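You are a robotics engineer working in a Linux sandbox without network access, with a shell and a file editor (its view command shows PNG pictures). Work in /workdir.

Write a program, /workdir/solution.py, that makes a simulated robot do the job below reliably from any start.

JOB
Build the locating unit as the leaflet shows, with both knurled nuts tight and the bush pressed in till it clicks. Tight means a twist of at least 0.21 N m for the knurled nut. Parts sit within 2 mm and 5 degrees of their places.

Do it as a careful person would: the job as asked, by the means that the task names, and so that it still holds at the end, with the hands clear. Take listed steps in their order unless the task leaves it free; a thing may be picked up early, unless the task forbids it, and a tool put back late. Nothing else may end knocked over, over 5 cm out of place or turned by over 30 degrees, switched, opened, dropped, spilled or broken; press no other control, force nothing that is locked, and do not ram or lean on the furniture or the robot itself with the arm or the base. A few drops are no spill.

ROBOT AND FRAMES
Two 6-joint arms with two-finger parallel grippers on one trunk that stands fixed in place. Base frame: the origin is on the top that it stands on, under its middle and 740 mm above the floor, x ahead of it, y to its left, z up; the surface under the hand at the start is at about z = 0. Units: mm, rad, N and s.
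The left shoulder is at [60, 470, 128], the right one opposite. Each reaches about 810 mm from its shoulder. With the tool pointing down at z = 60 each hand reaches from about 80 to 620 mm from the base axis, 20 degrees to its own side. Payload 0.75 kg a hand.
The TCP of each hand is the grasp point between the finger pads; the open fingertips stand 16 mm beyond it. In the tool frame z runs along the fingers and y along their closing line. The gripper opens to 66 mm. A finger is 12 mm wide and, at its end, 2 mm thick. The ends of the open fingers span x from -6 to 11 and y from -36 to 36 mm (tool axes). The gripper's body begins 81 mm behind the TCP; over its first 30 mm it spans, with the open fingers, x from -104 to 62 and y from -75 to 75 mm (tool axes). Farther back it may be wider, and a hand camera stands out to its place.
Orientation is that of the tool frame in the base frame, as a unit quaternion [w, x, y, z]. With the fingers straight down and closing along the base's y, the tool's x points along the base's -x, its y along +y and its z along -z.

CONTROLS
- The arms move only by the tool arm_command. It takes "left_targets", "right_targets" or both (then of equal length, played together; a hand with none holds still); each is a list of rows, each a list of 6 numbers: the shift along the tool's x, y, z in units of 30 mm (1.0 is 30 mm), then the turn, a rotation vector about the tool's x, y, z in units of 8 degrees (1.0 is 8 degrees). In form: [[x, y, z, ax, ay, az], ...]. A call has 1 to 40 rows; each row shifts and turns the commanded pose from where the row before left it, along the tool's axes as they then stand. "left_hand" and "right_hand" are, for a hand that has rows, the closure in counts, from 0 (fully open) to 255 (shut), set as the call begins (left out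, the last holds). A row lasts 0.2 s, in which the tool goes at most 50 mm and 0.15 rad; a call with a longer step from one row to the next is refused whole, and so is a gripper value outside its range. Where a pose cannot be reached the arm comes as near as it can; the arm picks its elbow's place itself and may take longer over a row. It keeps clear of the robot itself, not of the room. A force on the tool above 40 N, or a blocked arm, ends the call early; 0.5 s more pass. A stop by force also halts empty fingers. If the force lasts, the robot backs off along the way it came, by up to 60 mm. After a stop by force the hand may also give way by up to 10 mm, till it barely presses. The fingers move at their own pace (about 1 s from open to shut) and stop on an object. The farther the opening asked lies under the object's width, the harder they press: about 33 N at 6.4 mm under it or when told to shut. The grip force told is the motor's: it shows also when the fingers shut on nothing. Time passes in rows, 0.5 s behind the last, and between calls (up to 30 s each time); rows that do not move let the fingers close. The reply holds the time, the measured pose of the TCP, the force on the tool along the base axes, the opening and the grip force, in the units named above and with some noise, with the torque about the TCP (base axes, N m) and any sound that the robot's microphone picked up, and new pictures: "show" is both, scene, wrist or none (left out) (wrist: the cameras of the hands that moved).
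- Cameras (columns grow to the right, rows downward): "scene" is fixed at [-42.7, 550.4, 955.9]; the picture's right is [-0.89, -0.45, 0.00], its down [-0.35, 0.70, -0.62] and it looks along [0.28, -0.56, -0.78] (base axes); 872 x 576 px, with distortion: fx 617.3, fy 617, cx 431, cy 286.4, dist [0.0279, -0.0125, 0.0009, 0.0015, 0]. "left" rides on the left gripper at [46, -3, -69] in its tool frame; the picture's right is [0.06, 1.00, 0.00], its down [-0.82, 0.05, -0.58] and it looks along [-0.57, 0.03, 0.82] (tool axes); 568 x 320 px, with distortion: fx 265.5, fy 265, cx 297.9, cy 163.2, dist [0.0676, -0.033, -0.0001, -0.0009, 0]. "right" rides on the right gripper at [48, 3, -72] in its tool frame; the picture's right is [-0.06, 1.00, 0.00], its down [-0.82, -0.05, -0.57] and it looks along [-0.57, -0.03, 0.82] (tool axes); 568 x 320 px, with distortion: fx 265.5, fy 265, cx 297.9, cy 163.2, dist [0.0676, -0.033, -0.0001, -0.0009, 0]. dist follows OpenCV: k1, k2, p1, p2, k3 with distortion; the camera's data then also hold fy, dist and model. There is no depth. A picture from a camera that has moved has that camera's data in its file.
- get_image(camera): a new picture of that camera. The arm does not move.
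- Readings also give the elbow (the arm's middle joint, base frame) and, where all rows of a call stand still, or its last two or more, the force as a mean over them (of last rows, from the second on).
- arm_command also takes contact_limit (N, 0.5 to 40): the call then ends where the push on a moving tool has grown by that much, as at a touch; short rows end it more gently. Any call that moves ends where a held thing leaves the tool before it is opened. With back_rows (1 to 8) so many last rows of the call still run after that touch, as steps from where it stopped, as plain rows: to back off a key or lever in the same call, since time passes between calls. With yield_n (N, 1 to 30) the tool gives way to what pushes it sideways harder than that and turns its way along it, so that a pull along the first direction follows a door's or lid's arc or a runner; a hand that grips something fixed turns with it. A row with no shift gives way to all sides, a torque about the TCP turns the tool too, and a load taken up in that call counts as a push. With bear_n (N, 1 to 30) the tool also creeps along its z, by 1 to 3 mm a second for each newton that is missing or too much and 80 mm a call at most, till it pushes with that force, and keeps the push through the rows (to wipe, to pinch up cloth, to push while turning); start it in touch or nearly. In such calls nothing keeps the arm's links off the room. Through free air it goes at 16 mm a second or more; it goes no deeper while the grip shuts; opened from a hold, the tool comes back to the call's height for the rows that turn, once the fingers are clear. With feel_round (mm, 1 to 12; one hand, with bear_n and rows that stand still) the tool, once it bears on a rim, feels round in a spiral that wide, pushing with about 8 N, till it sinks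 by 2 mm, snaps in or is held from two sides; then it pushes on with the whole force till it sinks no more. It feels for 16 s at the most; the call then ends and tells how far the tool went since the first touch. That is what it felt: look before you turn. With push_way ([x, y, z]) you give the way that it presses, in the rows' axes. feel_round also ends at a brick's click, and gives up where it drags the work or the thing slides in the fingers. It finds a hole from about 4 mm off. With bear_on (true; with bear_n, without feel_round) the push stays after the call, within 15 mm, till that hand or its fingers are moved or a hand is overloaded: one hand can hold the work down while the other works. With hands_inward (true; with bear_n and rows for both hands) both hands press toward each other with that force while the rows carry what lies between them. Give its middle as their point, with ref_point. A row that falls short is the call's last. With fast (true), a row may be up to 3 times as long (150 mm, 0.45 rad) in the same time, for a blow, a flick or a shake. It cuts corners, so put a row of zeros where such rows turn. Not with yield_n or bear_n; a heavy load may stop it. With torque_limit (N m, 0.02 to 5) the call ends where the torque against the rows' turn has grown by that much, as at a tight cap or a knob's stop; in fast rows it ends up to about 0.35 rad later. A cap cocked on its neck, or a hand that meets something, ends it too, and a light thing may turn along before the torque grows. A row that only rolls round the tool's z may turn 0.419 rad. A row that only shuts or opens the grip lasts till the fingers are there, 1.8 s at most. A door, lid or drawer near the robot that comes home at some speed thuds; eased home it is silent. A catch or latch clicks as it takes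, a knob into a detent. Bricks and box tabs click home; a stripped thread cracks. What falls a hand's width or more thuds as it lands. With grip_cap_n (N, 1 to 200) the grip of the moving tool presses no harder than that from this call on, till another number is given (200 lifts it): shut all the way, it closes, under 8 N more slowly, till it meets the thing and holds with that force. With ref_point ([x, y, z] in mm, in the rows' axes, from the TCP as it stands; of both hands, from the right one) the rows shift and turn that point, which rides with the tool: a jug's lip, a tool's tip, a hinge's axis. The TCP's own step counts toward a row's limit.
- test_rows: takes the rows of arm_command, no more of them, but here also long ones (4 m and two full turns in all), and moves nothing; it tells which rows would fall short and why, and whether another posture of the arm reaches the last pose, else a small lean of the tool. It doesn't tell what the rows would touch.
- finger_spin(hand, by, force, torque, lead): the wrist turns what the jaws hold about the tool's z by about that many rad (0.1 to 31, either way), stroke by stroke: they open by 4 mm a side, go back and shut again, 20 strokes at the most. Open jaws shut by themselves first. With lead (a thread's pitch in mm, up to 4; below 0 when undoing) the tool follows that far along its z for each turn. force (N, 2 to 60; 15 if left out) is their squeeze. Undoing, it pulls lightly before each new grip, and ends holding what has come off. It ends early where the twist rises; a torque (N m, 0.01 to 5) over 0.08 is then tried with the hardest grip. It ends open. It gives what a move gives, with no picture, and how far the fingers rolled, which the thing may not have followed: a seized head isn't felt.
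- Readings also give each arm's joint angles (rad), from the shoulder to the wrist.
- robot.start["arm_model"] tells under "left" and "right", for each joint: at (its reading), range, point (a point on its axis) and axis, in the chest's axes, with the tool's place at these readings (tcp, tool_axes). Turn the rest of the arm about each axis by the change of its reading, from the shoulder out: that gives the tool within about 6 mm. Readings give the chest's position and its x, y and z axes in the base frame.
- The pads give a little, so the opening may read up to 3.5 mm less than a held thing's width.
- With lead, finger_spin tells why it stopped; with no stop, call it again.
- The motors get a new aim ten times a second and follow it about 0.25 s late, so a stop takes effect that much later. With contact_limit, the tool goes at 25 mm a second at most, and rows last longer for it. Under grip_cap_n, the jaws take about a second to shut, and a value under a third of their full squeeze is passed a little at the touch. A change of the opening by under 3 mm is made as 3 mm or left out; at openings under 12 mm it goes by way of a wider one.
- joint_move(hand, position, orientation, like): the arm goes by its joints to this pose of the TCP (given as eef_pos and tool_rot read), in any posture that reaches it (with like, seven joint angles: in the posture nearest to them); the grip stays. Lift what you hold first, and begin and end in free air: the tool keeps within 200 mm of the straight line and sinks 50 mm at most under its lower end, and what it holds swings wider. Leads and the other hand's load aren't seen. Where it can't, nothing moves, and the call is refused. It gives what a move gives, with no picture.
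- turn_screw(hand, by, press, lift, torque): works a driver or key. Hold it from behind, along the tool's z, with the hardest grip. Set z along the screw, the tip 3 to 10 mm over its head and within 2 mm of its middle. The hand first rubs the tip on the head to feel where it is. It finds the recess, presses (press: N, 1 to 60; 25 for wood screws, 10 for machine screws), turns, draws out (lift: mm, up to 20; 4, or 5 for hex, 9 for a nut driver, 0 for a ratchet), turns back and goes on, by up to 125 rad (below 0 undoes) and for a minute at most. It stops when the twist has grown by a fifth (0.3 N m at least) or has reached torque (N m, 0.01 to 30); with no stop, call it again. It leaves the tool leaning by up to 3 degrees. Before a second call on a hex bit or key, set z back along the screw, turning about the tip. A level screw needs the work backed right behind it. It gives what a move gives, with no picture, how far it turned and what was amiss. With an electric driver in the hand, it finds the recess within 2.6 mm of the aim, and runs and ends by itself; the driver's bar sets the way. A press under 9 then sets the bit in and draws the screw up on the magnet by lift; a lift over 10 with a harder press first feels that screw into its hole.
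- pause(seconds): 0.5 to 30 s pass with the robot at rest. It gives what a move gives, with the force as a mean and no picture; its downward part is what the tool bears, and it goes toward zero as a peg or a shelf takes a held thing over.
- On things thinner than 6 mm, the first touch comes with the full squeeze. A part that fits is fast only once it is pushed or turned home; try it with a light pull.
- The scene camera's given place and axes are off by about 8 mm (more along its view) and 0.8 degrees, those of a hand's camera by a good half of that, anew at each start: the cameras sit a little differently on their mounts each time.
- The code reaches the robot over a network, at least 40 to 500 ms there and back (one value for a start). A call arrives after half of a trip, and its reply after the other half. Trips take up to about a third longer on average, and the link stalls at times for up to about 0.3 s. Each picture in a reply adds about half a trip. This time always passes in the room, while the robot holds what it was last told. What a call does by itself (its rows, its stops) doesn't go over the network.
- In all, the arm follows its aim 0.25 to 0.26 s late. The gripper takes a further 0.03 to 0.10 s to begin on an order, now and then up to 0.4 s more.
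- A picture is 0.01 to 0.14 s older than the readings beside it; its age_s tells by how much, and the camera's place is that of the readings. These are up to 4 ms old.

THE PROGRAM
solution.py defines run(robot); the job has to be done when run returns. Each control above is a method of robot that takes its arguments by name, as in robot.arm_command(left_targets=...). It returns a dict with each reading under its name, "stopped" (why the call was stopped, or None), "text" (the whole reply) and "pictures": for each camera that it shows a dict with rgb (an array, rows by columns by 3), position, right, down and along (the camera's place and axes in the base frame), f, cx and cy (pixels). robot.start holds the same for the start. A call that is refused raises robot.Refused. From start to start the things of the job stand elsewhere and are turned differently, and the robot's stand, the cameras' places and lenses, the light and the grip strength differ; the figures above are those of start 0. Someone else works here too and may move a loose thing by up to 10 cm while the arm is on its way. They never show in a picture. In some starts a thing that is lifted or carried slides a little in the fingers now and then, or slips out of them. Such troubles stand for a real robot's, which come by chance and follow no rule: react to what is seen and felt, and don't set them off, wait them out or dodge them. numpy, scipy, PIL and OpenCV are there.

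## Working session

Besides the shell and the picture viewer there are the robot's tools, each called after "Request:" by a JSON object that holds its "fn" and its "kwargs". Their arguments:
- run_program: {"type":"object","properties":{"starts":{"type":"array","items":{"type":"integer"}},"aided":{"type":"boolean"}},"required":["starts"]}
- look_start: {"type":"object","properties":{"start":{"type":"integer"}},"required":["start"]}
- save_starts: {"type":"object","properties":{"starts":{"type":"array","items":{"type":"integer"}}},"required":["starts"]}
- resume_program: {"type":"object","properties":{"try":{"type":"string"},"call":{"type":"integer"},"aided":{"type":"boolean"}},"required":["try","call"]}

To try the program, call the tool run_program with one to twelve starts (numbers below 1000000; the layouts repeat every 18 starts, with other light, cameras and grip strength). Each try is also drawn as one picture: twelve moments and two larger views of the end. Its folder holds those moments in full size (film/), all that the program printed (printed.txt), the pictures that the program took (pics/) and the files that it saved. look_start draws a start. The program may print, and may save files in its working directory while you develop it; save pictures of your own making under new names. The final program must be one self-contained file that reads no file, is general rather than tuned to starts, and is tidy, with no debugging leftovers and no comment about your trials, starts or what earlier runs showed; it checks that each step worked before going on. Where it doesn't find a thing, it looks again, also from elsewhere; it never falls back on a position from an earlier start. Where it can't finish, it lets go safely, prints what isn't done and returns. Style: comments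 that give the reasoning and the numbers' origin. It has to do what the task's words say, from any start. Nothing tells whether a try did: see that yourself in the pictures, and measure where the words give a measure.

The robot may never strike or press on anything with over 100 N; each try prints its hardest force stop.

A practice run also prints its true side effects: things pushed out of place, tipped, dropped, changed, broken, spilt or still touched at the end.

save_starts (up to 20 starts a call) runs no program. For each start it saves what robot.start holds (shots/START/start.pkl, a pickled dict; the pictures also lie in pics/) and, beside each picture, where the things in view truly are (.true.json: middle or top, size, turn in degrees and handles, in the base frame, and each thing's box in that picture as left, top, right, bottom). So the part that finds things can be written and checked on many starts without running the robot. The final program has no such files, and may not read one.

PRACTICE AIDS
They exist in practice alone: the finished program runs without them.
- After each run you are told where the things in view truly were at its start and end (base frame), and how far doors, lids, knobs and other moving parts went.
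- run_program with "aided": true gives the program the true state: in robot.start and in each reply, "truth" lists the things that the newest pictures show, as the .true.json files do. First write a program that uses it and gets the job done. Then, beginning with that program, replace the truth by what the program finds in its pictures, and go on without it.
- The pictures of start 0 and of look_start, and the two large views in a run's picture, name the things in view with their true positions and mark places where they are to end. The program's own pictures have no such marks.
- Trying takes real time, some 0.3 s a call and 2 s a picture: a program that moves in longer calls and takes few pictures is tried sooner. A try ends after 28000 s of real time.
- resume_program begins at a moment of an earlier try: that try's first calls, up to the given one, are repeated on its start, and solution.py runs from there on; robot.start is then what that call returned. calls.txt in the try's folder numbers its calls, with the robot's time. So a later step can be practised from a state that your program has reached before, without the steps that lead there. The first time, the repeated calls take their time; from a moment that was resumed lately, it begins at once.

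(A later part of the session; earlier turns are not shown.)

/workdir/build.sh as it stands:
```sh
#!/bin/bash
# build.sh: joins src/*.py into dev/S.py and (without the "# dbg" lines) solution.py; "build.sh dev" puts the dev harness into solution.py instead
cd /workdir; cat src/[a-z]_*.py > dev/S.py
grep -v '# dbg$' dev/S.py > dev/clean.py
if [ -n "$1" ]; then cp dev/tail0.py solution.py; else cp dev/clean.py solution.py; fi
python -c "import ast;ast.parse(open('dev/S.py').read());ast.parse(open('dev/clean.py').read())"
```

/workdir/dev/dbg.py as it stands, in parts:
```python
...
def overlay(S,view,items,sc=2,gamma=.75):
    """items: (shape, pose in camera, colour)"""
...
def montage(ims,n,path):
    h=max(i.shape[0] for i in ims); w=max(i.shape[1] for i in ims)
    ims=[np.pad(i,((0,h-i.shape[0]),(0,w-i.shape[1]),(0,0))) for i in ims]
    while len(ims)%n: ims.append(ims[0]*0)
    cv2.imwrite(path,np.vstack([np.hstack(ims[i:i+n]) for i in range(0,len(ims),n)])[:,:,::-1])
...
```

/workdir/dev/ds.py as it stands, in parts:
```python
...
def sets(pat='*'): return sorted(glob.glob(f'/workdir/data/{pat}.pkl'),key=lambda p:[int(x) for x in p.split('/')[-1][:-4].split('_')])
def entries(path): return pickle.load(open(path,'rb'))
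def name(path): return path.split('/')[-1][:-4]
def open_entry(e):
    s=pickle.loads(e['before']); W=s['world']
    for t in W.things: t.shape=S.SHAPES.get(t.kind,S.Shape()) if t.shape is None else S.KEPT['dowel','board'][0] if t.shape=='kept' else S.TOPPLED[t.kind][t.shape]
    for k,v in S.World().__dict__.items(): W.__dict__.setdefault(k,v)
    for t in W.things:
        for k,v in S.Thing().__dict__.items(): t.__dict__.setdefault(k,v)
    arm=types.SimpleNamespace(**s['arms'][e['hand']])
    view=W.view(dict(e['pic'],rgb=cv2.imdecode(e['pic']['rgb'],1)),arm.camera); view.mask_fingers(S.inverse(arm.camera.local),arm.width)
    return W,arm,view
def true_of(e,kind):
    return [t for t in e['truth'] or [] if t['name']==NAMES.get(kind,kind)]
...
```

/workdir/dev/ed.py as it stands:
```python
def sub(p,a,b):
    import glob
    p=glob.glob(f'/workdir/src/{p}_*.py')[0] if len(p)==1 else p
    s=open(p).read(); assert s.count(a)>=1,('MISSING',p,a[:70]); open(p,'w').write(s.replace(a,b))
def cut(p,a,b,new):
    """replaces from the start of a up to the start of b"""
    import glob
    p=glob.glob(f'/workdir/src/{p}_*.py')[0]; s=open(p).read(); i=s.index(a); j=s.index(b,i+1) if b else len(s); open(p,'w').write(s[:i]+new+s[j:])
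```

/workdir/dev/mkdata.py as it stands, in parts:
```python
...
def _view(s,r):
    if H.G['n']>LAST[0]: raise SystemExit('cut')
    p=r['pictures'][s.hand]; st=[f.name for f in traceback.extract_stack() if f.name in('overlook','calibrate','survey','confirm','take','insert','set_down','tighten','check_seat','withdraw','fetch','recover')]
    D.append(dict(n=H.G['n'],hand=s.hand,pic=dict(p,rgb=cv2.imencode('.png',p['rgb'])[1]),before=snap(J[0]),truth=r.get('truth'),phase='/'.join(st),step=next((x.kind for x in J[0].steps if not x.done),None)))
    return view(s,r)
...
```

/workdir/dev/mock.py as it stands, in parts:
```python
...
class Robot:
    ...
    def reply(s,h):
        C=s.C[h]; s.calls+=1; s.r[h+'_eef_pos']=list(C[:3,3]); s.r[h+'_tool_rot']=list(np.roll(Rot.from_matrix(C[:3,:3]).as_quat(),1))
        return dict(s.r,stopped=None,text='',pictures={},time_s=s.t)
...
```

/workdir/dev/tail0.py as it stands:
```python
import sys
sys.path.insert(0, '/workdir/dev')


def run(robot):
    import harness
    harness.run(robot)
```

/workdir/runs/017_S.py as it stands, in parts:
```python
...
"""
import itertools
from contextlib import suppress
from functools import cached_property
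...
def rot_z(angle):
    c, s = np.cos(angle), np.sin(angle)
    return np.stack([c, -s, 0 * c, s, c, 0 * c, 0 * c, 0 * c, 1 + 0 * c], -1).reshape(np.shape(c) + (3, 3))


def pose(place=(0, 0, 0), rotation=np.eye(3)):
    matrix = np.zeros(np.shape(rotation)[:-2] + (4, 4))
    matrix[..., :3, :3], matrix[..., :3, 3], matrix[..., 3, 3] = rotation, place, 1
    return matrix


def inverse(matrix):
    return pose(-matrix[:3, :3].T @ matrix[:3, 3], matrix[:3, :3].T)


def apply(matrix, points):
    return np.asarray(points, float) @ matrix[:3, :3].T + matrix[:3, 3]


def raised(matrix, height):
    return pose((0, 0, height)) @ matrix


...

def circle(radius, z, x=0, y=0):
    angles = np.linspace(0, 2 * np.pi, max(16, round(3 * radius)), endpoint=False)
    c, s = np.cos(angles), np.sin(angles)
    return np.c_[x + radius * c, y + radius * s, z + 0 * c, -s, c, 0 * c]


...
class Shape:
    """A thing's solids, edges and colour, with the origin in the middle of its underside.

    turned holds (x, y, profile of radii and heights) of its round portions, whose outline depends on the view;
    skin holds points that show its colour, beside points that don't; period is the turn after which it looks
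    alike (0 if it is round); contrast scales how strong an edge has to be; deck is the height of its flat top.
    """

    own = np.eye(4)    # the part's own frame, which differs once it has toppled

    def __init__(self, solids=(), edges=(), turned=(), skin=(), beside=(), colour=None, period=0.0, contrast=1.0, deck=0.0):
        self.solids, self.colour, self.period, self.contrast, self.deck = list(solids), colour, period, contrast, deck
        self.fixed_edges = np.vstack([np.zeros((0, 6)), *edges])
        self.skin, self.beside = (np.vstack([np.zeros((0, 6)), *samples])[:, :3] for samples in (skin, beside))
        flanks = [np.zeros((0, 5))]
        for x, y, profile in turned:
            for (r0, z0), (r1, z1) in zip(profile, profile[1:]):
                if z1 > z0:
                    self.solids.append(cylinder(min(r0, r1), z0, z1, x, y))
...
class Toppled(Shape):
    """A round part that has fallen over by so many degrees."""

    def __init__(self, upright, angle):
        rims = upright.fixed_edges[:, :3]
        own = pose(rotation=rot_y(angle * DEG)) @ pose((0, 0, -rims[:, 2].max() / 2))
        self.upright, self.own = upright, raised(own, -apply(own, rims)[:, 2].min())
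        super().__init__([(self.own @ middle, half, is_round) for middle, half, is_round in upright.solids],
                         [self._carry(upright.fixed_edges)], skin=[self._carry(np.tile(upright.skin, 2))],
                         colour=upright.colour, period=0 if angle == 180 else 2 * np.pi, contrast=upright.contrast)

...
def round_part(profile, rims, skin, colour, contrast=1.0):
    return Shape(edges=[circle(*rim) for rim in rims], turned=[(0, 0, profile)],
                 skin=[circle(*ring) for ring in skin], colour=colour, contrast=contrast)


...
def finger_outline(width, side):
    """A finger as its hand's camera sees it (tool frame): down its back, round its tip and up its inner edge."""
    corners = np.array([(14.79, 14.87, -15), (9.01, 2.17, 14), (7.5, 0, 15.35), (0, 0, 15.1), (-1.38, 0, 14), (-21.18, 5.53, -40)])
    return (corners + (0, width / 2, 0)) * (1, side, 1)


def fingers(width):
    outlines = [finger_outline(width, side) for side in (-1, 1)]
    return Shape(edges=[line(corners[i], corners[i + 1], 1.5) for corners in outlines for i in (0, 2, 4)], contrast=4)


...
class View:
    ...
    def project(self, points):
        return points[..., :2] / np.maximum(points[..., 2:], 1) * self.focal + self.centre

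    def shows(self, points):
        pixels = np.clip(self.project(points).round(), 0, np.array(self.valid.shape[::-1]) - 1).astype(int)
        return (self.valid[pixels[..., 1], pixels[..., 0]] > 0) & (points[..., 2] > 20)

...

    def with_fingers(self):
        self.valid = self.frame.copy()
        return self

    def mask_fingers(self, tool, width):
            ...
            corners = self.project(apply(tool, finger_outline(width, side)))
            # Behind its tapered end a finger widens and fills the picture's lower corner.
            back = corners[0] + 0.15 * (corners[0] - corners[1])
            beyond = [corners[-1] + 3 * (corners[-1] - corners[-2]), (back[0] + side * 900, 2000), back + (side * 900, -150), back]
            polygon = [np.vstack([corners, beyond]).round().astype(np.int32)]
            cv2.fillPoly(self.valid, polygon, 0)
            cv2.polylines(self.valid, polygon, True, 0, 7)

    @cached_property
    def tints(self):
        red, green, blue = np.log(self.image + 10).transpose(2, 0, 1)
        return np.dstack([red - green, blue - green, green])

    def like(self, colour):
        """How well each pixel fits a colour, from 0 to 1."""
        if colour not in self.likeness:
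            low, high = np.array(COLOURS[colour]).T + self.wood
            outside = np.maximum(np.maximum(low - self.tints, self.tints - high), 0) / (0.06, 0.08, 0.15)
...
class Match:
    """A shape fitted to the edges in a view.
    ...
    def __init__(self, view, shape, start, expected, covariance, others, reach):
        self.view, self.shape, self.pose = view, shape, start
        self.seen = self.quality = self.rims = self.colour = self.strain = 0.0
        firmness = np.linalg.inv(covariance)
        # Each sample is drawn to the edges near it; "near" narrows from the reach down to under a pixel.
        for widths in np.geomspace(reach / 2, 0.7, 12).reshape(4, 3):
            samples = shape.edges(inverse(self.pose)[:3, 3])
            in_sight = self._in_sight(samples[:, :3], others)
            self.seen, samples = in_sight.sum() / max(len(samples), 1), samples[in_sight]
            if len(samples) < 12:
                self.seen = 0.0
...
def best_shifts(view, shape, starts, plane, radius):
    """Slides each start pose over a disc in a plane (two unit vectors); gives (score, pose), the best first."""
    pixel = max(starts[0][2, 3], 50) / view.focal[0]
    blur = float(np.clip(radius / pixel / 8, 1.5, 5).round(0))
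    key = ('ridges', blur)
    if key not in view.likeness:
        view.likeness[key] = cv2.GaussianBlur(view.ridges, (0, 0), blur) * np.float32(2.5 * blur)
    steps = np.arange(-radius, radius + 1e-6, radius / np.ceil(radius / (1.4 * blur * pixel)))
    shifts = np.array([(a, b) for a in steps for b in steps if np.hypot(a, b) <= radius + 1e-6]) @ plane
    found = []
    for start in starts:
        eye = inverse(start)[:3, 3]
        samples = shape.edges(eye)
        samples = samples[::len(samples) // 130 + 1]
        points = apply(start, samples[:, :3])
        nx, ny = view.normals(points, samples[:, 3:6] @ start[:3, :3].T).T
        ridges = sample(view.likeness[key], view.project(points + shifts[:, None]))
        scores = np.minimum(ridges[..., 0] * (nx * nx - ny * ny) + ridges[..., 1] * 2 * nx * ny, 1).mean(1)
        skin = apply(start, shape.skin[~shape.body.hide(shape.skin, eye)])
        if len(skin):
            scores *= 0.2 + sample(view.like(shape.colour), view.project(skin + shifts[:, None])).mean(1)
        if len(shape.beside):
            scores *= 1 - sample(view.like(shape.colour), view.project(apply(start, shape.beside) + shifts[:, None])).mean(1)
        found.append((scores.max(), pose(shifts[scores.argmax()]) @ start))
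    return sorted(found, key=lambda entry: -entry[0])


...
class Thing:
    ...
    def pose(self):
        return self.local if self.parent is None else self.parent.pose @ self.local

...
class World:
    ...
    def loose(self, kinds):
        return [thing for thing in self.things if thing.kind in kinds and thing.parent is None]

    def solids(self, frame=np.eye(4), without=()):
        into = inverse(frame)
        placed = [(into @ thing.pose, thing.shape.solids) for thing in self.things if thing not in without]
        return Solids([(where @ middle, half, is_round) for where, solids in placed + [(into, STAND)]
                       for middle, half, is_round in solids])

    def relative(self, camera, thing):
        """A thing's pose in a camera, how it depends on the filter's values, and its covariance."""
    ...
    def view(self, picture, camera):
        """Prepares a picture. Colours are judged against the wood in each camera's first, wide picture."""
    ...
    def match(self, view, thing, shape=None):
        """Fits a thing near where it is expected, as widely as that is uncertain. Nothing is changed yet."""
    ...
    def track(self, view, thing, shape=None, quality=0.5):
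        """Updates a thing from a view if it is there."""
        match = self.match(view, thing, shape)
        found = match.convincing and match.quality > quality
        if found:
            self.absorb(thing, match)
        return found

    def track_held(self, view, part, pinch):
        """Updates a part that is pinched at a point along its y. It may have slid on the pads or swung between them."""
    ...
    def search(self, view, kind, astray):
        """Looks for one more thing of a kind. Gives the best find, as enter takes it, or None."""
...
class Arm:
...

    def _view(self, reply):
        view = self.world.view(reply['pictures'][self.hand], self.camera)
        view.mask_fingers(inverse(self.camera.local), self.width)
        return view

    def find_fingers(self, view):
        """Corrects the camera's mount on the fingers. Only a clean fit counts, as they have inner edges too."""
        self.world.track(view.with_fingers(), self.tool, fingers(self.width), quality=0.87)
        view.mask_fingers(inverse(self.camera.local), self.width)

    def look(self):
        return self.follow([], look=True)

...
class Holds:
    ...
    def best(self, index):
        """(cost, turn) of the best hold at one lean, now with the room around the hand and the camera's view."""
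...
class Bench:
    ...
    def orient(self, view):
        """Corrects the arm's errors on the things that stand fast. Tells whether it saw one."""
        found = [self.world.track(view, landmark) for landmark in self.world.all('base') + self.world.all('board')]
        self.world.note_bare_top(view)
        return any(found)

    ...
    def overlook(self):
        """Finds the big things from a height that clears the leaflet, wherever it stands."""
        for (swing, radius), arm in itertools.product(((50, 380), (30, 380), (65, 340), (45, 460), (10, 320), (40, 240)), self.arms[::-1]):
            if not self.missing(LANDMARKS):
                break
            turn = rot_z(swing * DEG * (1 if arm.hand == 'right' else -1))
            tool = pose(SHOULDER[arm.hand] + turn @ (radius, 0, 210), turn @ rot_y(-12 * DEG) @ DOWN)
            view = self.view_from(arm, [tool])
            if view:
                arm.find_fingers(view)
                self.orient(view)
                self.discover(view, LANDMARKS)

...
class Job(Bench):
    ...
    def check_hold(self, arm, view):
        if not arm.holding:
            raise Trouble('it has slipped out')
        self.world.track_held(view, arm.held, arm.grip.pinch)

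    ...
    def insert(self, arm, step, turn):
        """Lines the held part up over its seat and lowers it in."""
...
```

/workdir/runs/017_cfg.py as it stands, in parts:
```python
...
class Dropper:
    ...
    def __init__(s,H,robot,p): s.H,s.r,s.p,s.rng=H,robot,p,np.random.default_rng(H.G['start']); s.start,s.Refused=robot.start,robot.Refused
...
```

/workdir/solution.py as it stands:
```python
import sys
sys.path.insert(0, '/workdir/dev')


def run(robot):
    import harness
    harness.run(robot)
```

View /workdir/tmp/a.png

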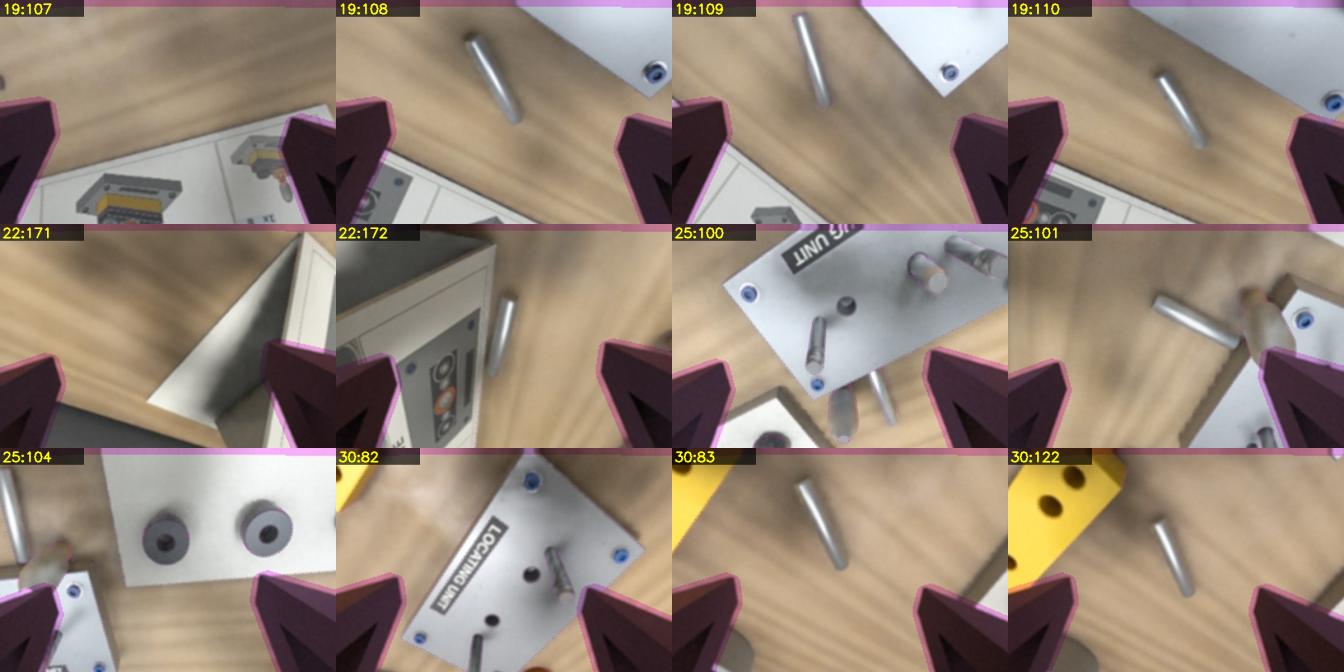

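```bash
cd /workdir; export OMP_NUM_THREADS=1 OPENBLAS_NUM_THREADS=1; export PYTHONPATH=$PYTHONPATH:/workdir/dev; cat tmp/mk1.txt tmp/mk2.txt; cat > tmp/ly.py <<'E'
import sys; sys.path.insert(0,'/workdir/dev')
from ds import *
st=sys.argv[1]; D={e['n']:e for e in entries(f'/workdir/data/017_{st}.pkl')}; ims=[]
for n in map(int,sys.argv[2:]):
    e=D[n]; W,arm,view=open_entry(e)
    part=[t for t in W.loose(['dowel']) if isinstance(t.shape,S.Toppled)]
    if part: part=part[0]; m=W.match(view,part); exp=W.relative(view.camera,part)[0]; print(n,'sd',np.sqrt(np.diag(W.relative(view.camera,part)[2])).round(2))
    else:
        f=W.search(view,'dowel',True); m=f[0]; exp=m.pose
    print(n,'q %.2f r %.2f c %.2f seen %.2f strain %.1f'%(m.quality,m.rims,m.colour,m.seen,m.strain),(view.camera.pose@m.pose)[:3,3].round(1),[(t['centre'],t['yaw']) for t in true_of(e,'dowel') if t['tilt']>45])
    im=overlay(S,view,[(m.shape,exp,(255,0,0)),(m.shape,m.pose,(0,255,0))],4); u=(view.project(m.pose[:3,3])*4).astype(int)
    im=np.pad(im,((220,220),(220,220),(0,0))); ims.append(im[u[1]:u[1]+440,u[0]:u[0]+440])
montage(ims,3,'/workdir/tmp/a.png')
E
./build.sh dev; python tmp/ly.py 19 107 108 109 110 111 113
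```

```text
19 a dowel was not found 114
19 65
30 a dowel was not found 137
30 79
107 q 0.87 r 0.78 c 0.66 seen 1.00 strain 0.6 [444.7 113.3  -0.4] [([444.0, 108.0, 6.0], 147.0)]
108 sd [0.97 0.91 0.9  0.01 0.   0.01]
108 q 0.42 r 0.38 c 0.55 seen 1.00 strain 4.7 [442.2 116.2  -1.8] [([444.0, 108.0, 6.0], 147.0)]
109 q 0.76 r 0.64 c 0.74 seen 1.00 strain 0.5 [444.6 113.8   0.3] [([444.0, 108.0, 6.0], 147.0)]
110 sd [0.58 0.56 0.74 0.   0.   0.01]
110 q 0.43 r 0.36 c 0.55 seen 1.00 strain 6.1 [442.1 115.2  -1.9] [([444.0, 108.0, 6.0], 147.0)]
111 q 0.89 r 0.81 c 0.74 seen 1.00 strain 0.5 [444.9 114.3   0.2] [([444.0, 108.0, 6.0], 147.0)]
113 q 0.78 r 0.78 c 0.71 seen 1.00 strain 0.8 [444.5 113.3   0.6] [([444.0, 108.0, 6.0], 147.0)]
```

View /workdir/tmp/a.png

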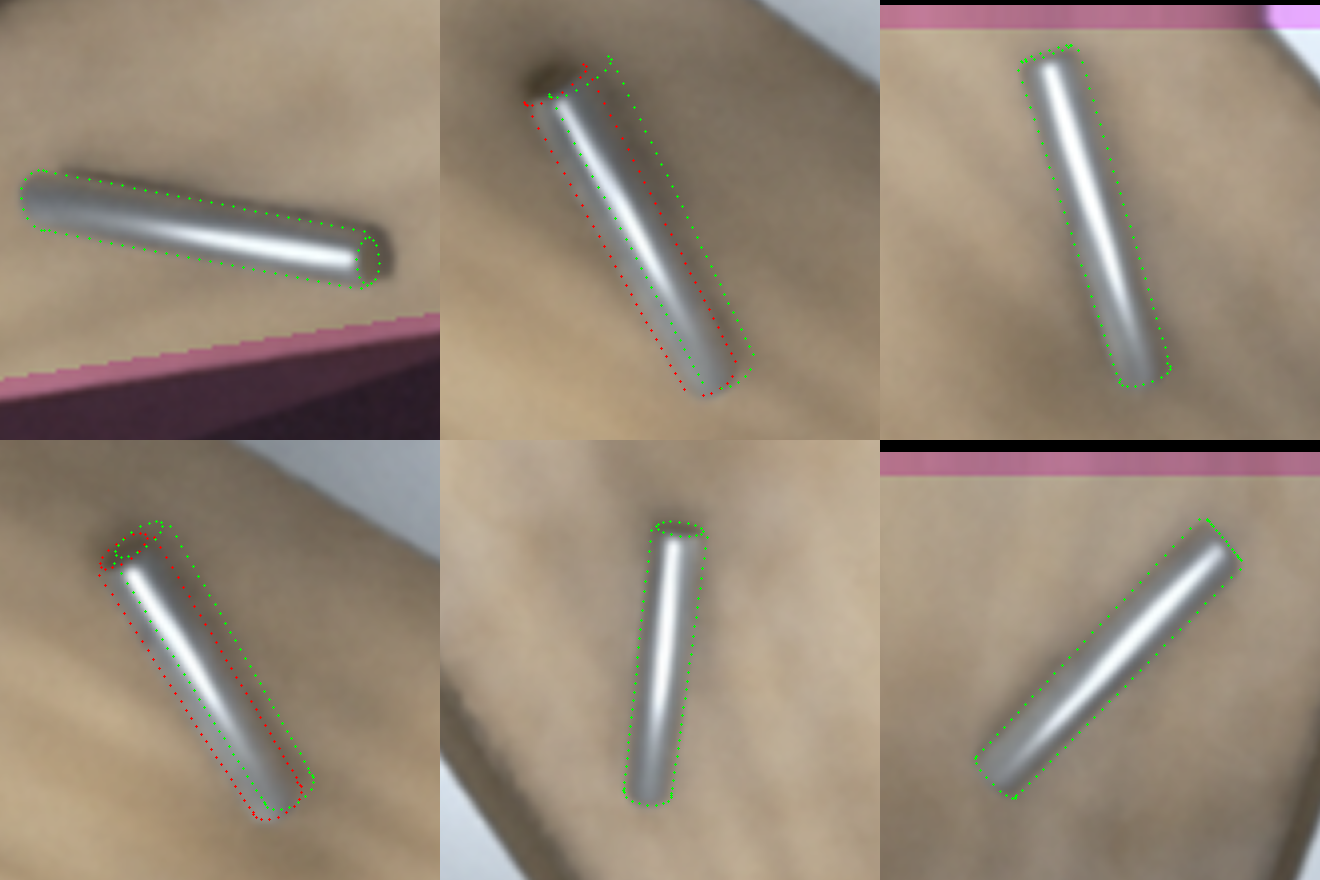

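```bash
cd /workdir; export OMP_NUM_THREADS=1 OPENBLAS_NUM_THREADS=1; export PYTHONPATH=$PYTHONPATH:/workdir/dev; cat dev/ed.py; cat tmp/mk1.txt tmp/mk2.txt; cat > tmp/hue.py <<'E'
import sys; sys.path.insert(0,'/workdir/dev')
from ds import *
ims=[]
for a in sys.argv[1:]:
    st,n=a.split(':'); D={e['n']:e for e in entries(f'/workdir/data/017_{st}.pkl')}; W,arm,view=open_entry(D[int(n)])
    h=view.tints[...,0]-view.tints[...,1]-(view.wood[0]-view.wood[1])
    g=cv2.GaussianBlur(h,(0,0),.7); m=np.hypot(*[cv2.Sobel(g,-1,i,1-i,scale=1/8) for i in (0,1)])
    ims+=[view.image.clip(0,255).astype(np.uint8)[:200,100:500],np.dstack([np.clip(200+300*h,0,255)]*3).astype(np.uint8)[:200,100:500],np.dstack([np.clip(m*2550,0,255)]*3).astype(np.uint8)[:200,100:500]]
montage(ims,3,'/workdir/tmp/a.png')
E
python tmp/hue.py 19:108 19:110 30:83 30:122
```

```text
def sub(p,a,b):
    import glob
    p=glob.glob(f'/workdir/src/{p}_*.py')[0] if len(p)==1 else p
    s=open(p).read(); assert s.count(a)>=1,('MISSING',p,a[:70]); open(p,'w').write(s.replace(a,b))
def cut(p,a,b,new):
    """replaces from the start of a up to the start of b"""
    import glob
    p=glob.glob(f'/workdir/src/{p}_*.py')[0]; s=open(p).read(); i=s.index(a); j=s.index(b,i+1) if b else len(s); open(p,'w').write(s[:i]+new+s[j:])
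19 a dowel was not found 114
19 65
30 a dowel was not found 137
30 79
```

View /workdir/tmp/a.png

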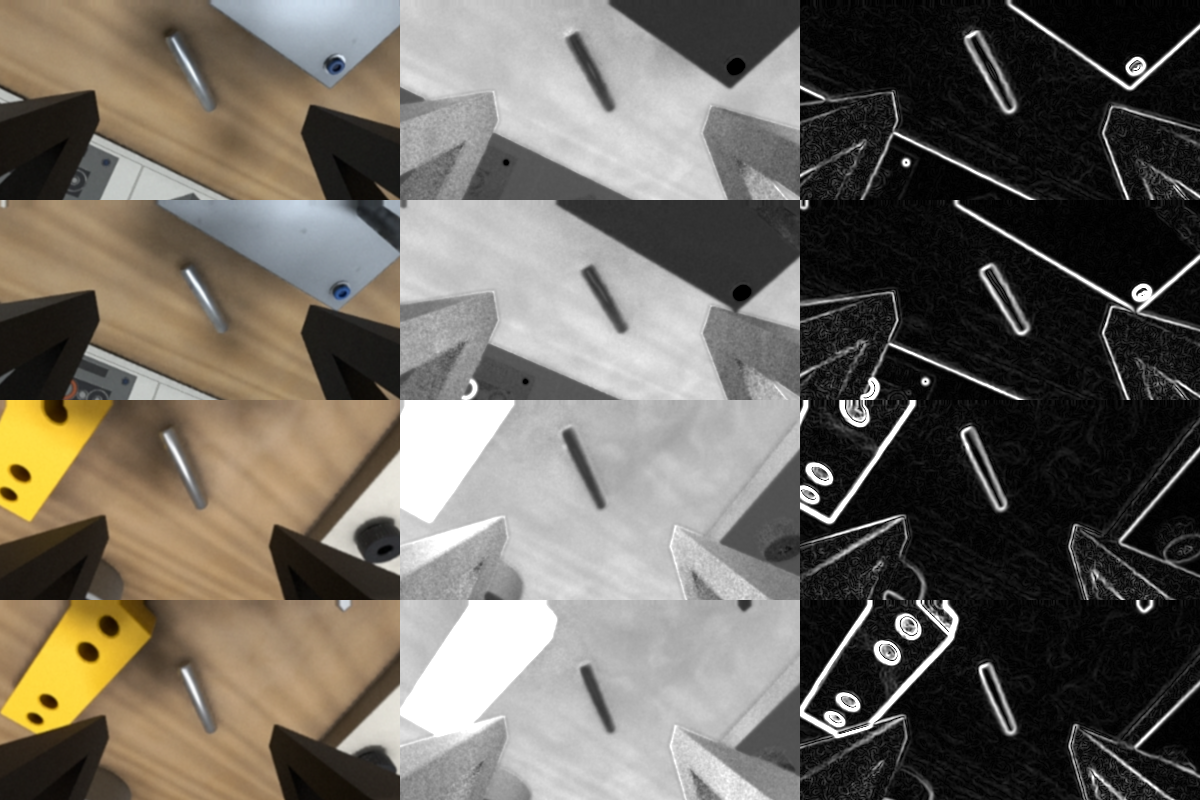

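```bash
cd /workdir; export OMP_NUM_THREADS=1 OPENBLAS_NUM_THREADS=1; export PYTHONPATH=$PYTHONPATH:/workdir/dev; cp -r src tmp/src_017; python - <<'E'
from ed import *
sub('a',"import itertools\n","import copy\nimport itertools\n")
cut('c',"    def with_fingers(self):","    @cached_property\n    def tints",'''    def variant(self, **changes):
        """A copy with some fields changed, less what was worked out from them."""
        view = copy.copy(self)
        view.__dict__ = {name: value for name, value in vars(self).items() if name not in ('ridges', 'by_hue')}
        view.__dict__.update(changes, likeness={})
        return view

    def without_fingers(self, tool, width, outline_only=False):
        """A held part lies between the fingers, so they can't hide it; for it only their outline is left out."""
        valid = self.frame.copy()
        for side in (-1, 1):
            corners = self.project(apply(tool, finger_outline(width, side)))
            # Behind its tapered end a finger widens and fills the picture's lower corner.
            back = corners[0] + 0.15 * (corners[0] - corners[1])
            beyond = [corners[-1] + 3 * (corners[-1] - corners[-2]), (back[0] + side * 900, 2000), back + (side * 900, -150), back]
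            polygon = [np.vstack([corners, beyond]).round().astype(np.int32)]
            if not outline_only:
                cv2.fillPoly(valid, polygon, 0)
            cv2.polylines(valid, polygon, True, 0, 7)
        return self.variant(valid=valid)

    @cached_property
    def by_hue(self):
        """The view with the edges of its hue alone. Steel stands out from the wood in it, and its highlights don't."""
        hue = cv2.GaussianBlur(self.tints[..., 0] - self.tints[..., 1], (0, 0), 0.7)
        slopes = [cv2.Sobel(hue, -1, i, 1 - i, scale=1 / 8) * self.brightness for i in (1, 0)]
        return self.variant(slopes=[np.dstack([slope, 0 * slope]) for slope in slopes])

''')
sub('c',"""        self.view, self.shape, self.pose = view, shape, start
""","""        view = view.by_hue if shape.by_hue else view
        self.view, self.shape, self.pose = view, shape, start
""")
sub('c',"""    pixel = max(starts[0][2, 3], 50) / view.focal[0]
""","""    view = view.by_hue if shape.by_hue else view
    pixel = max(starts[0][2, 3], 50) / view.focal[0]
""")
sub('b',"""    own = np.eye(4)    # the part's own frame, which differs once it has toppled
""","""    own = np.eye(4)    # the part's own frame, which differs once it has toppled
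    by_hue = False    # whether its edges are sought in the picture's hue
""")
sub('b',"def __init__(self, upright, angle):","def __init__(self, upright, angle, by_hue=False):")
sub('b',"        self.upright, self.own = upright, raised(own, -apply(own, rims)[:, 2].min())","        self.upright, self.own, self.by_hue = upright, raised(own, -apply(own, rims)[:, 2].min()), by_hue")
sub('b',"""def circle(radius, z, x=0, y=0):
    angles = np.linspace(0, 2 * np.pi, max(16, round(3 * radius)), endpoint=False)""","""def circle(radius, z, x=0, y=0, count=16):
    angles = np.linspace(0, 2 * np.pi, max(count, round(3 * radius)), endpoint=False)""")
cut('e',"    def _view(self, reply):","    def look(self):",'''    def _view(self, reply):
        return self.mask(self.world.view(reply['pictures'][self.hand], self.camera))

    def mask(self, view, outline_only=False):
        return view.without_fingers(inverse(self.camera.local), self.width, outline_only)

    def find_fingers(self, view):
        """Corrects the camera's mount on the fingers and masks them anew. Only a clean fit counts, as they have inner edges too."""
        self.world.track(view.variant(valid=view.frame), self.tool, fingers(self.width), quality=0.87)
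        return self.mask(view)

''')
sub('g',"""                arm.find_fingers(view)
                self.orient(view)
""","""                view = arm.find_fingers(view)
                self.orient(view)
""")
sub('g',"""                    arm.find_fingers(view)
                    seen += self.orient(view)""","""                    seen += self.orient(arm.find_fingers(view))""")
sub('g',"self.world.track_held(view, arm.held, arm.grip.pinch)","self.world.track_held(arm.mask(view, outline_only=True), arm.held, arm.grip.pinch)")
sub('/workdir/dev/ds.py',"; view.mask_fingers(S.inverse(arm.camera.local),arm.width)","; view=view.without_fingers(S.inverse(arm.camera.local),arm.width)")
E
./build.sh dev; cat tmp/mk1.txt tmp/mk2.txt; cat > tmp/hue2.py <<'E'
import sys; sys.path.insert(0,'/workdir/dev')
from ds import *
# lying dowels: fit hue models of several radii from the true pose
def model(r,z0,z1): return S.Toppled(S.round_part([(r,0),(r,65)],[(r-.6,z0),(r-.6,z1)],[(r,15),(r,50)],'steel'),90,True)
res={}
for p in sets('017_*'):
    for e in entries(p):
        T=[t for t in true_of(e,'dowel') if t['tilt']>80 and t['centre'][2]<8]
        if not T or 'fetch' not in e['phase']: continue
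        W,arm,view=open_entry(e); t=T[0]
        out=[]
        for r in (4.2,4.7,5.2,5.7):
            sh=model(r,1,64); best=None
            where=S.pose((*t['centre'][:2],6-r+.6),S.rot_z(t['yaw']*S.DEG)); 
            if not view.shows(S.apply(S.inverse(view.camera.pose),where[:3,3])): break
            starts=[S.inverse(view.camera.pose)@where@S.pose(rotation=S.rot_z(a)) for a in np.arange(0,np.pi,.12)]
            for _,st in S.best_shifts(view,sh,starts,S.inverse(view.camera.pose)[:3,:2].T,15)[:2]:
                m=S.Match(view,sh,st,st,np.diag(S.RESTING**2)+np.diag([0,0,1,0,0,0]),W.solids(view.camera.pose,without=W.loose(['dowel'])),6)
                if best is None or m.merit>best.merit: best=m
            out.append('r%.1f q %.2f r %.2f c %.2f s %.2f'%(r,best.quality,best.rims,best.colour,best.seen))
        if out: print(name(p),e['n'],'d %.0f'%np.linalg.norm(best.pose[:3,3]),' | '.join(out),(view.camera.pose@best.pose)[:2,3].round(1)-t['centre'][:2])
E
python tmp/hue2.py | head -50
```

```text
19 a dowel was not found 114
19 65
22 the dowel could not be fitted 228
22 130
30 a dowel was not found 137
30 79
31 a dowel was not found 137
31 90
017_19 103 d 216 r4.2 q 0.92 r 0.00 c 0.99 s 1.00 | r4.7 q 0.95 r 0.00 c 0.94 s 1.00 | r5.2 q 0.65 r 0.00 c 0.83 s 1.00 | r5.7 q 0.50 r 0.00 c 0.72 s 1.00 [1.4 5.1]
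017_19 106 d 249 r4.2 q 0.97 r 0.00 c 0.99 s 1.00 | r4.7 q 0.95 r 0.00 c 0.95 s 1.00 | r5.2 q 0.65 r 0.00 c 0.83 s 1.00 | r5.7 q 0.43 r 0.00 c 0.75 s 1.00 [1.  4.6]
017_19 107 d 291 r4.2 q 0.98 r 0.00 c 0.94 s 1.00 | r4.7 q 0.97 r 0.00 c 0.88 s 1.00 | r5.2 q 0.45 r 0.00 c 0.79 s 1.00 | r5.7 q 0.37 r 0.00 c 0.67 s 1.00 [0.8 1.8]
017_19 108 d 219 r4.2 q 0.72 r 0.00 c 0.92 s 1.00 | r4.7 q 0.95 r 0.00 c 0.84 s 1.00 | r5.2 q 0.88 r 0.00 c 0.75 s 1.00 | r5.7 q 0.48 r 0.00 c 0.64 s 1.00 [ 6.2 12. ]
017_19 109 d 241 r4.2 q 0.97 r 0.00 c 1.00 s 1.00 | r4.7 q 1.00 r 0.00 c 0.98 s 1.00 | r5.2 q 0.92 r 0.00 c 0.93 s 1.00 | r5.7 q 0.28 r 0.00 c 0.82 s 1.00 [2.3 6.3]
017_19 110 d 226 r4.2 q 0.73 r 0.00 c 0.95 s 1.00 | r4.7 q 0.95 r 0.00 c 0.88 s 1.00 | r5.2 q 0.92 r 0.00 c 0.81 s 1.00 | r5.7 q 0.62 r 0.00 c 0.71 s 1.00 [ 5.6 10.1]
017_19 111 d 253 r4.2 q 0.97 r 0.00 c 0.98 s 1.00 | r4.7 q 0.97 r 0.00 c 0.95 s 1.00 | r5.2 q 0.72 r 0.00 c 0.88 s 1.00 | r5.7 q 0.38 r 0.00 c 0.79 s 1.00 [0.7 4.6]
017_19 112 d 332 r4.2 q 0.93 r 0.00 c 0.91 s 1.00 | r4.7 q 0.93 r 0.00 c 0.82 s 1.00 | r5.2 q 0.97 r 0.00 c 0.66 s 1.00 | r5.7 q 0.52 r 0.00 c 0.64 s 1.00 [4.3 2.1]
017_19 113 d 240 r4.2 q 0.97 r 0.00 c 1.00 s 1.00 | r4.7 q 0.92 r 0.00 c 0.98 s 1.00 | r5.2 q 0.85 r 0.00 c 0.93 s 1.00 | r5.7 q 0.42 r 0.00 c 0.81 s 1.00 [0.3 4. ]
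017_19 114 d 333 r4.2 q 0.95 r 0.00 c 0.89 s 1.00 | r4.7 q 0.97 r 0.00 c 0.80 s 1.00 | r5.2 q 0.97 r 0.00 c 0.72 s 1.00 | r5.7 q 0.52 r 0.00 c 0.62 s 1.00 [7.7 7.8]
017_22 100 d 363 r4.2 q 0.61 r 0.00 c 0.94 s 1.00 | r4.7 q 0.60 r 0.00 c 0.93 s 1.00 | r5.2 q 0.58 r 0.00 c 0.90 s 1.00 | r5.7 q 0.53 r 0.00 c 0.95 s 1.00 [  2.2 -11.9]
017_22 105 d 352 r4.2 q 0.37 r 0.00 c 0.86 s 0.93 | r4.7 q 0.42 r 0.00 c 0.94 s 0.90 | r5.2 q 0.42 r 0.00 c 0.97 s 0.87 | r5.7 q 0.40 r 0.00 c 0.91 s 0.92 [7.9 6.3]
017_22 112 d 246 r4.2 q 0.47 r 0.00 c 0.76 s 1.00 | r4.7 q 0.83 r 0.00 c 0.66 s 1.00 | r5.2 q 0.79 r 0.00 c 0.60 s 1.00 | r5.7 q 0.50 r 0.00 c 0.60 s 1.00 [3.1 6.6]
017_22 124 d 298 r4.2 q 0.53 r 0.00 c 0.99 s 1.00 | r4.7 q 0.95 r 0.00 c 0.93 s 1.00 | r5.2 q 0.93 r 0.00 c 0.87 s 1.00 | r5.7 q 0.92 r 0.00 c 0.79 s 1.00 [ 0.1 -3. ]
017_22 131 d 278 r4.2 q 0.69 r 0.00 c 0.90 s 1.00 | r4.7 q 0.65 r 0.00 c 0.85 s 1.00 | r5.2 q 0.62 r 0.00 c 0.73 s 1.00 | r5.7 q 0.63 r 0.00 c 0.83 s 1.00 [  3.3 -10. ]
017_22 151 d 328 r4.2 q 0.30 r 0.00 c 0.83 s 0.95 | r4.7 q 0.27 r 0.00 c 0.82 s 0.93 | r5.2 q 0.25 r 0.00 c 0.82 s 0.92 | r5.7 q 0.30 r 0.00 c 0.85 s 0.90 [10.  11.6]
017_22 152 d 404 r4.2 q 0.52 r 0.00 c 0.91 s 1.00 | r4.7 q 0.51 r 0.00 c 0.91 s 1.00 | r5.2 q 0.48 r 0.00 c 0.92 s 1.00 | r5.7 q 0.48 r 0.00 c 0.93 s 1.00 [ 6.3 -7.4]
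017_22 156 d 263 r4.2 q 0.84 r 0.00 c 0.99 s 0.82 | r4.7 q 0.94 r 0.00 c 0.95 s 0.85 | r5.2 q 0.94 r 0.00 c 0.87 s 0.83 | r5.7 q 0.57 r 0.00 c 0.74 s 0.88 [  3.6 -12.9]
017_22 163 d 320 r4.2 q 0.81 r 0.00 c 0.99 s 1.00 | r4.7 q 0.93 r 0.00 c 0.97 s 1.00 | r5.2 q 0.96 r 0.00 c 0.92 s 1.00 | r5.7 q 0.94 r 0.00 c 0.85 s 1.00 [  0.3 -12. ]
017_22 164 d 217 r4.2 q 0.55 r 0.00 c 0.98 s 1.00 | r4.7 q 0.55 r 0.00 c 0.93 s 1.00 | r5.2 q 0.55 r 0.00 c 0.90 s 1.00 | r5.7 q 0.55 r 0.00 c 0.93 s 1.00 [  4.5 -10.7]
017_22 167 d 240 r4.2 q 0.88 r 0.00 c 0.98 s 1.00 | r4.7 q 0.88 r 0.00 c 0.95 s 1.00 | r5.2 q 0.67 r 0.00 c 0.86 s 1.00 | r5.7 q 0.78 r 0.00 c 0.85 s 1.00 [ 2.9 -8.4]
017_22 168 d 302 r4.2 q 0.78 r 0.00 c 0.98 s 0.90 | r4.7 q 0.77 r 0.00 c 0.93 s 0.88 | r5.2 q 0.77 r 0.00 c 0.89 s 0.90 | r5.7 q 0.61 r 0.00 c 0.81 s 0.87 [ 3.4 -7.5]
017_22 170 d 303 r4.2 q 0.63 r 0.00 c 0.98 s 1.00 | r4.7 q 0.63 r 0.00 c 0.98 s 1.00 | r5.2 q 0.58 r 0.00 c 0.96 s 1.00 | r5.7 q 0.56 r 0.00 c 0.95 s 1.00 [  3.7 -12.1]
017_22 171 d 272 r4.2 q 1.00 r 0.00 c 0.96 s 0.50 | r4.7 q 0.40 r 0.00 c 0.96 s 1.00 | r5.2 q 0.88 r 0.00 c 0.96 s 1.00 | r5.7 q 0.93 r 0.00 c 0.88 s 1.00 [ 0.  -2.1]
017_22 172 d 228 r4.2 q 0.50 r 0.00 c 0.93 s 1.00 | r4.7 q 0.80 r 0.00 c 0.90 s 1.00 | r5.2 q 0.85 r 0.00 c 0.83 s 1.00 | r5.7 q 0.80 r 0.00 c 0.74 s 1.00 [2.7 6.8]
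017_22 175 d 244 r4.2 q 0.88 r 0.00 c 0.95 s 1.00 | r4.7 q 0.89 r 0.00 c 0.87 s 1.00 | r5.2 q 0.88 r 0.00 c 0.75 s 1.00 | r5.7 q 0.58 r 0.00 c 0.67 s 1.00 [ 3.2 -6.2]
017_22 177 d 299 r4.2 q 0.87 r 0.00 c 0.95 s 0.82 | r4.7 q 0.77 r 0.00 c 0.90 s 0.90 | r5.2 q 0.75 r 0.00 c 0.86 s 0.90 | r5.7 q 0.67 r 0.00 c 0.86 s 0.87 [ 3.6 -5. ]
017_22 179 d 271 r4.2 q 0.30 r 0.00 c 0.98 s 1.00 | r4.7 q 0.57 r 0.00 c 1.00 s 1.00 | r5.2 q 0.93 r 0.00 c 0.98 s 1.00 | r5.7 q 0.88 r 0.00 c 0.92 s 1.00 [  0.2 -10.7]
017_22 180 d 222 r4.2 q 0.42 r 0.00 c 0.91 s 1.00 | r4.7 q 0.95 r 0.00 c 0.90 s 1.00 | r5.2 q 0.98 r 0.00 c 0.83 s 1.00 | r5.7 q 0.87 r 0.00 c 0.74 s 1.00 [ 2.1 -4.3]
017_22 183 d 250 r4.2 q 0.80 r 0.00 c 0.93 s 1.00 | r4.7 q 0.88 r 0.00 c 0.87 s 1.00 | r5.2 q 0.89 r 0.00 c 0.74 s 1.00 | r5.7 q 0.56 r 0.00 c 0.60 s 1.00 [5.6 6.5]
017_22 187 d 273 r4.2 q 0.47 r 0.00 c 0.93 s 1.00 | r4.7 q 0.50 r 0.00 c 0.97 s 1.00 | r5.2 q 0.90 r 0.00 c 0.96 s 1.00 | r5.7 q 0.95 r 0.00 c 0.89 s 1.00 [ 1.7 -4.3]
017_22 188 d 221 r4.2 q 0.38 r 0.00 c 0.95 s 1.00 | r4.7 q 0.92 r 0.00 c 0.90 s 1.00 | r5.2 q 0.95 r 0.00 c 0.85 s 1.00 | r5.7 q 0.88 r 0.00 c 0.77 s 1.00 [ 2.1 -6.4]
017_22 191 d 244 r4.2 q 0.86 r 0.00 c 0.99 s 1.00 | r4.7 q 0.92 r 0.00 c 0.96 s 1.00 | r5.2 q 0.94 r 0.00 c 0.87 s 1.00 | r5.7 q 0.40 r 0.00 c 0.76 s 1.00 [ 5.1 -8.7]
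017_22 195 d 273 r4.2 q 0.32 r 0.00 c 0.99 s 1.00 | r4.7 q 0.53 r 0.00 c 0.99 s 1.00 | r5.2 q 0.93 r 0.00 c 0.97 s 1.00 | r5.7 q 0.93 r 0.00 c 0.91 s 1.00 [ 2.3 -4.3]
017_22 196 d 221 r4.2 q 0.42 r 0.00 c 0.94 s 1.00 | r4.7 q 0.97 r 0.00 c 0.93 s 1.00 | r5.2 q 0.93 r 0.00 c 0.87 s 1.00 | r5.7 q 0.95 r 0.00 c 0.79 s 1.00 [ 2.5 -6.5]
017_22 199 d 245 r4.2 q 0.89 r 0.00 c 0.96 s 1.00 | r4.7 q 0.97 r 0.00 c 0.89 s 1.00 | r5.2 q 0.97 r 0.00 c 0.79 s 1.00 | r5.7 q 0.56 r 0.00 c 0.71 s 1.00 [ 5.6 -4.2]
017_22 203 d 270 r4.2 q 0.47 r 0.00 c 0.94 s 1.00 | r4.7 q 0.55 r 0.00 c 0.99 s 1.00 | r5.2 q 0.93 r 0.00 c 0.97 s 1.00 | r5.7 q 0.93 r 0.00 c 0.91 s 1.00 [ 2.3 -8.6]
017_22 204 d 219 r4.2 q 0.57 r 0.00 c 0.98 s 1.00 | r4.7 q 0.92 r 0.00 c 0.96 s 1.00 | r5.2 q 0.93 r 0.00 c 0.91 s 1.00 | r5.7 q 0.93 r 0.00 c 0.84 s 1.00 [ 2.4 -8.6]
017_22 207 d 243 r4.2 q 0.90 r 0.00 c 0.94 s 1.00 | r4.7 q 0.97 r 0.00 c 0.88 s 1.00 | r5.2 q 0.91 r 0.00 c 0.78 s 1.00 | r5.7 q 0.54 r 0.00 c 0.69 s 1.00 [ 4.8 -6.5]
017_22 211 d 273 r4.2 q 0.48 r 0.00 c 0.95 s 1.00 | r4.7 q 0.50 r 0.00 c 0.98 s 1.00 | r5.2 q 0.92 r 0.00 c 0.97 s 1.00 | r5.7 q 0.93 r 0.00 c 0.92 s 1.00 [ 2.2 -4.3]
017_22 212 d 221 r4.2 q 0.57 r 0.00 c 0.96 s 1.00 | r4.7 q 0.88 r 0.00 c 0.93 s 1.00 | r5.2 q 0.97 r 0.00 c 0.88 s 1.00 | r5.7 q 0.92 r 0.00 c 0.81 s 1.00 [ 2.2 -6.4]
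017_22 215 d 242 r4.2 q 0.82 r 0.00 c 0.87 s 1.00 | r4.7 q 0.95 r 0.00 c 0.77 s 1.00 | r5.2 q 0.94 r 0.00 c 0.65 s 1.00 | r5.7 q 0.55 r 0.00 c 0.61 s 1.00 [  6.6 -12.9]
017_22 219 d 269 r4.2 q 0.48 r 0.00 c 0.95 s 1.00 | r4.7 q 0.57 r 0.00 c 0.98 s 1.00 | r5.2 q 0.97 r 0.00 c 0.97 s 1.00 | r5.7 q 0.92 r 0.00 c 0.90 s 1.00 [ 2.2 -8.6]
017_22 220 d 222 r4.2 q 0.37 r 0.00 c 0.93 s 1.00 | r4.7 q 0.92 r 0.00 c 0.93 s 1.00 | r5.2 q 0.95 r 0.00 c 0.86 s 1.00 | r5.7 q 0.97 r 0.00 c 0.80 s 1.00 [ 3. -4.]
017_22 223 d 240 r4.2 q 0.90 r 0.00 c 0.92 s 1.00 | r4.7 q 0.92 r 0.00 c 0.83 s 1.00 | r5.2 q 0.84 r 0.00 c 0.76 s 1.00 | r5.7 q 0.62 r 0.00 c 0.66 s 1.00 [  6.4 -12.9]
017_22 227 d 269 r4.2 q 0.47 r 0.00 c 0.95 s 1.00 | r4.7 q 0.55 r 0.00 c 0.98 s 1.00 | r5.2 q 0.95 r 0.00 c 0.97 s 1.00 | r5.7 q 0.93 r 0.00 c 0.92 s 1.00 [ 2.2 -8.6]
017_22 228 d 220 r4.2 q 0.46 r 0.00 c 0.98 s 1.00 | r4.7 q 0.95 r 0.00 c 0.96 s 1.00 | r5.2 q 0.96 r 0.00 c 0.89 s 1.00 | r5.7 q 0.96 r 0.00 c 0.80 s 1.00 [ 2.3 -6.4]
017_30 82 d 295 r4.2 q 0.95 r 0.00 c 0.91 s 1.00 | r4.7 q 0.88 r 0.00 c 0.83 s 1.00 | r5.2 q 0.43 r 0.00 c 0.74 s 1.00 | r5.7 q 0.48 r 0.00 c 0.67 s 1.00 [ 5.8 -3.1]
017_30 83 d 212 r4.2 q 0.97 r 0.00 c 0.90 s 1.00 | r4.7 q 0.45 r 0.00 c 0.80 s 1.00 | r5.2 q 0.50 r 0.00 c 0.66 s 1.00 | r5.7 q 0.49 r 0.00 c 0.61 s 1.00 [ 4.  -1.1]
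017_30 87 d 330 r4.2 q 0.90 r 0.00 c 0.95 s 1.00 | r4.7 q 0.90 r 0.00 c 0.89 s 1.00 | r5.2 q 0.83 r 0.00 c 0.81 s 1.00 | r5.7 q 0.40 r 0.00 c 0.72 s 1.00 [5.3 0.3]
```

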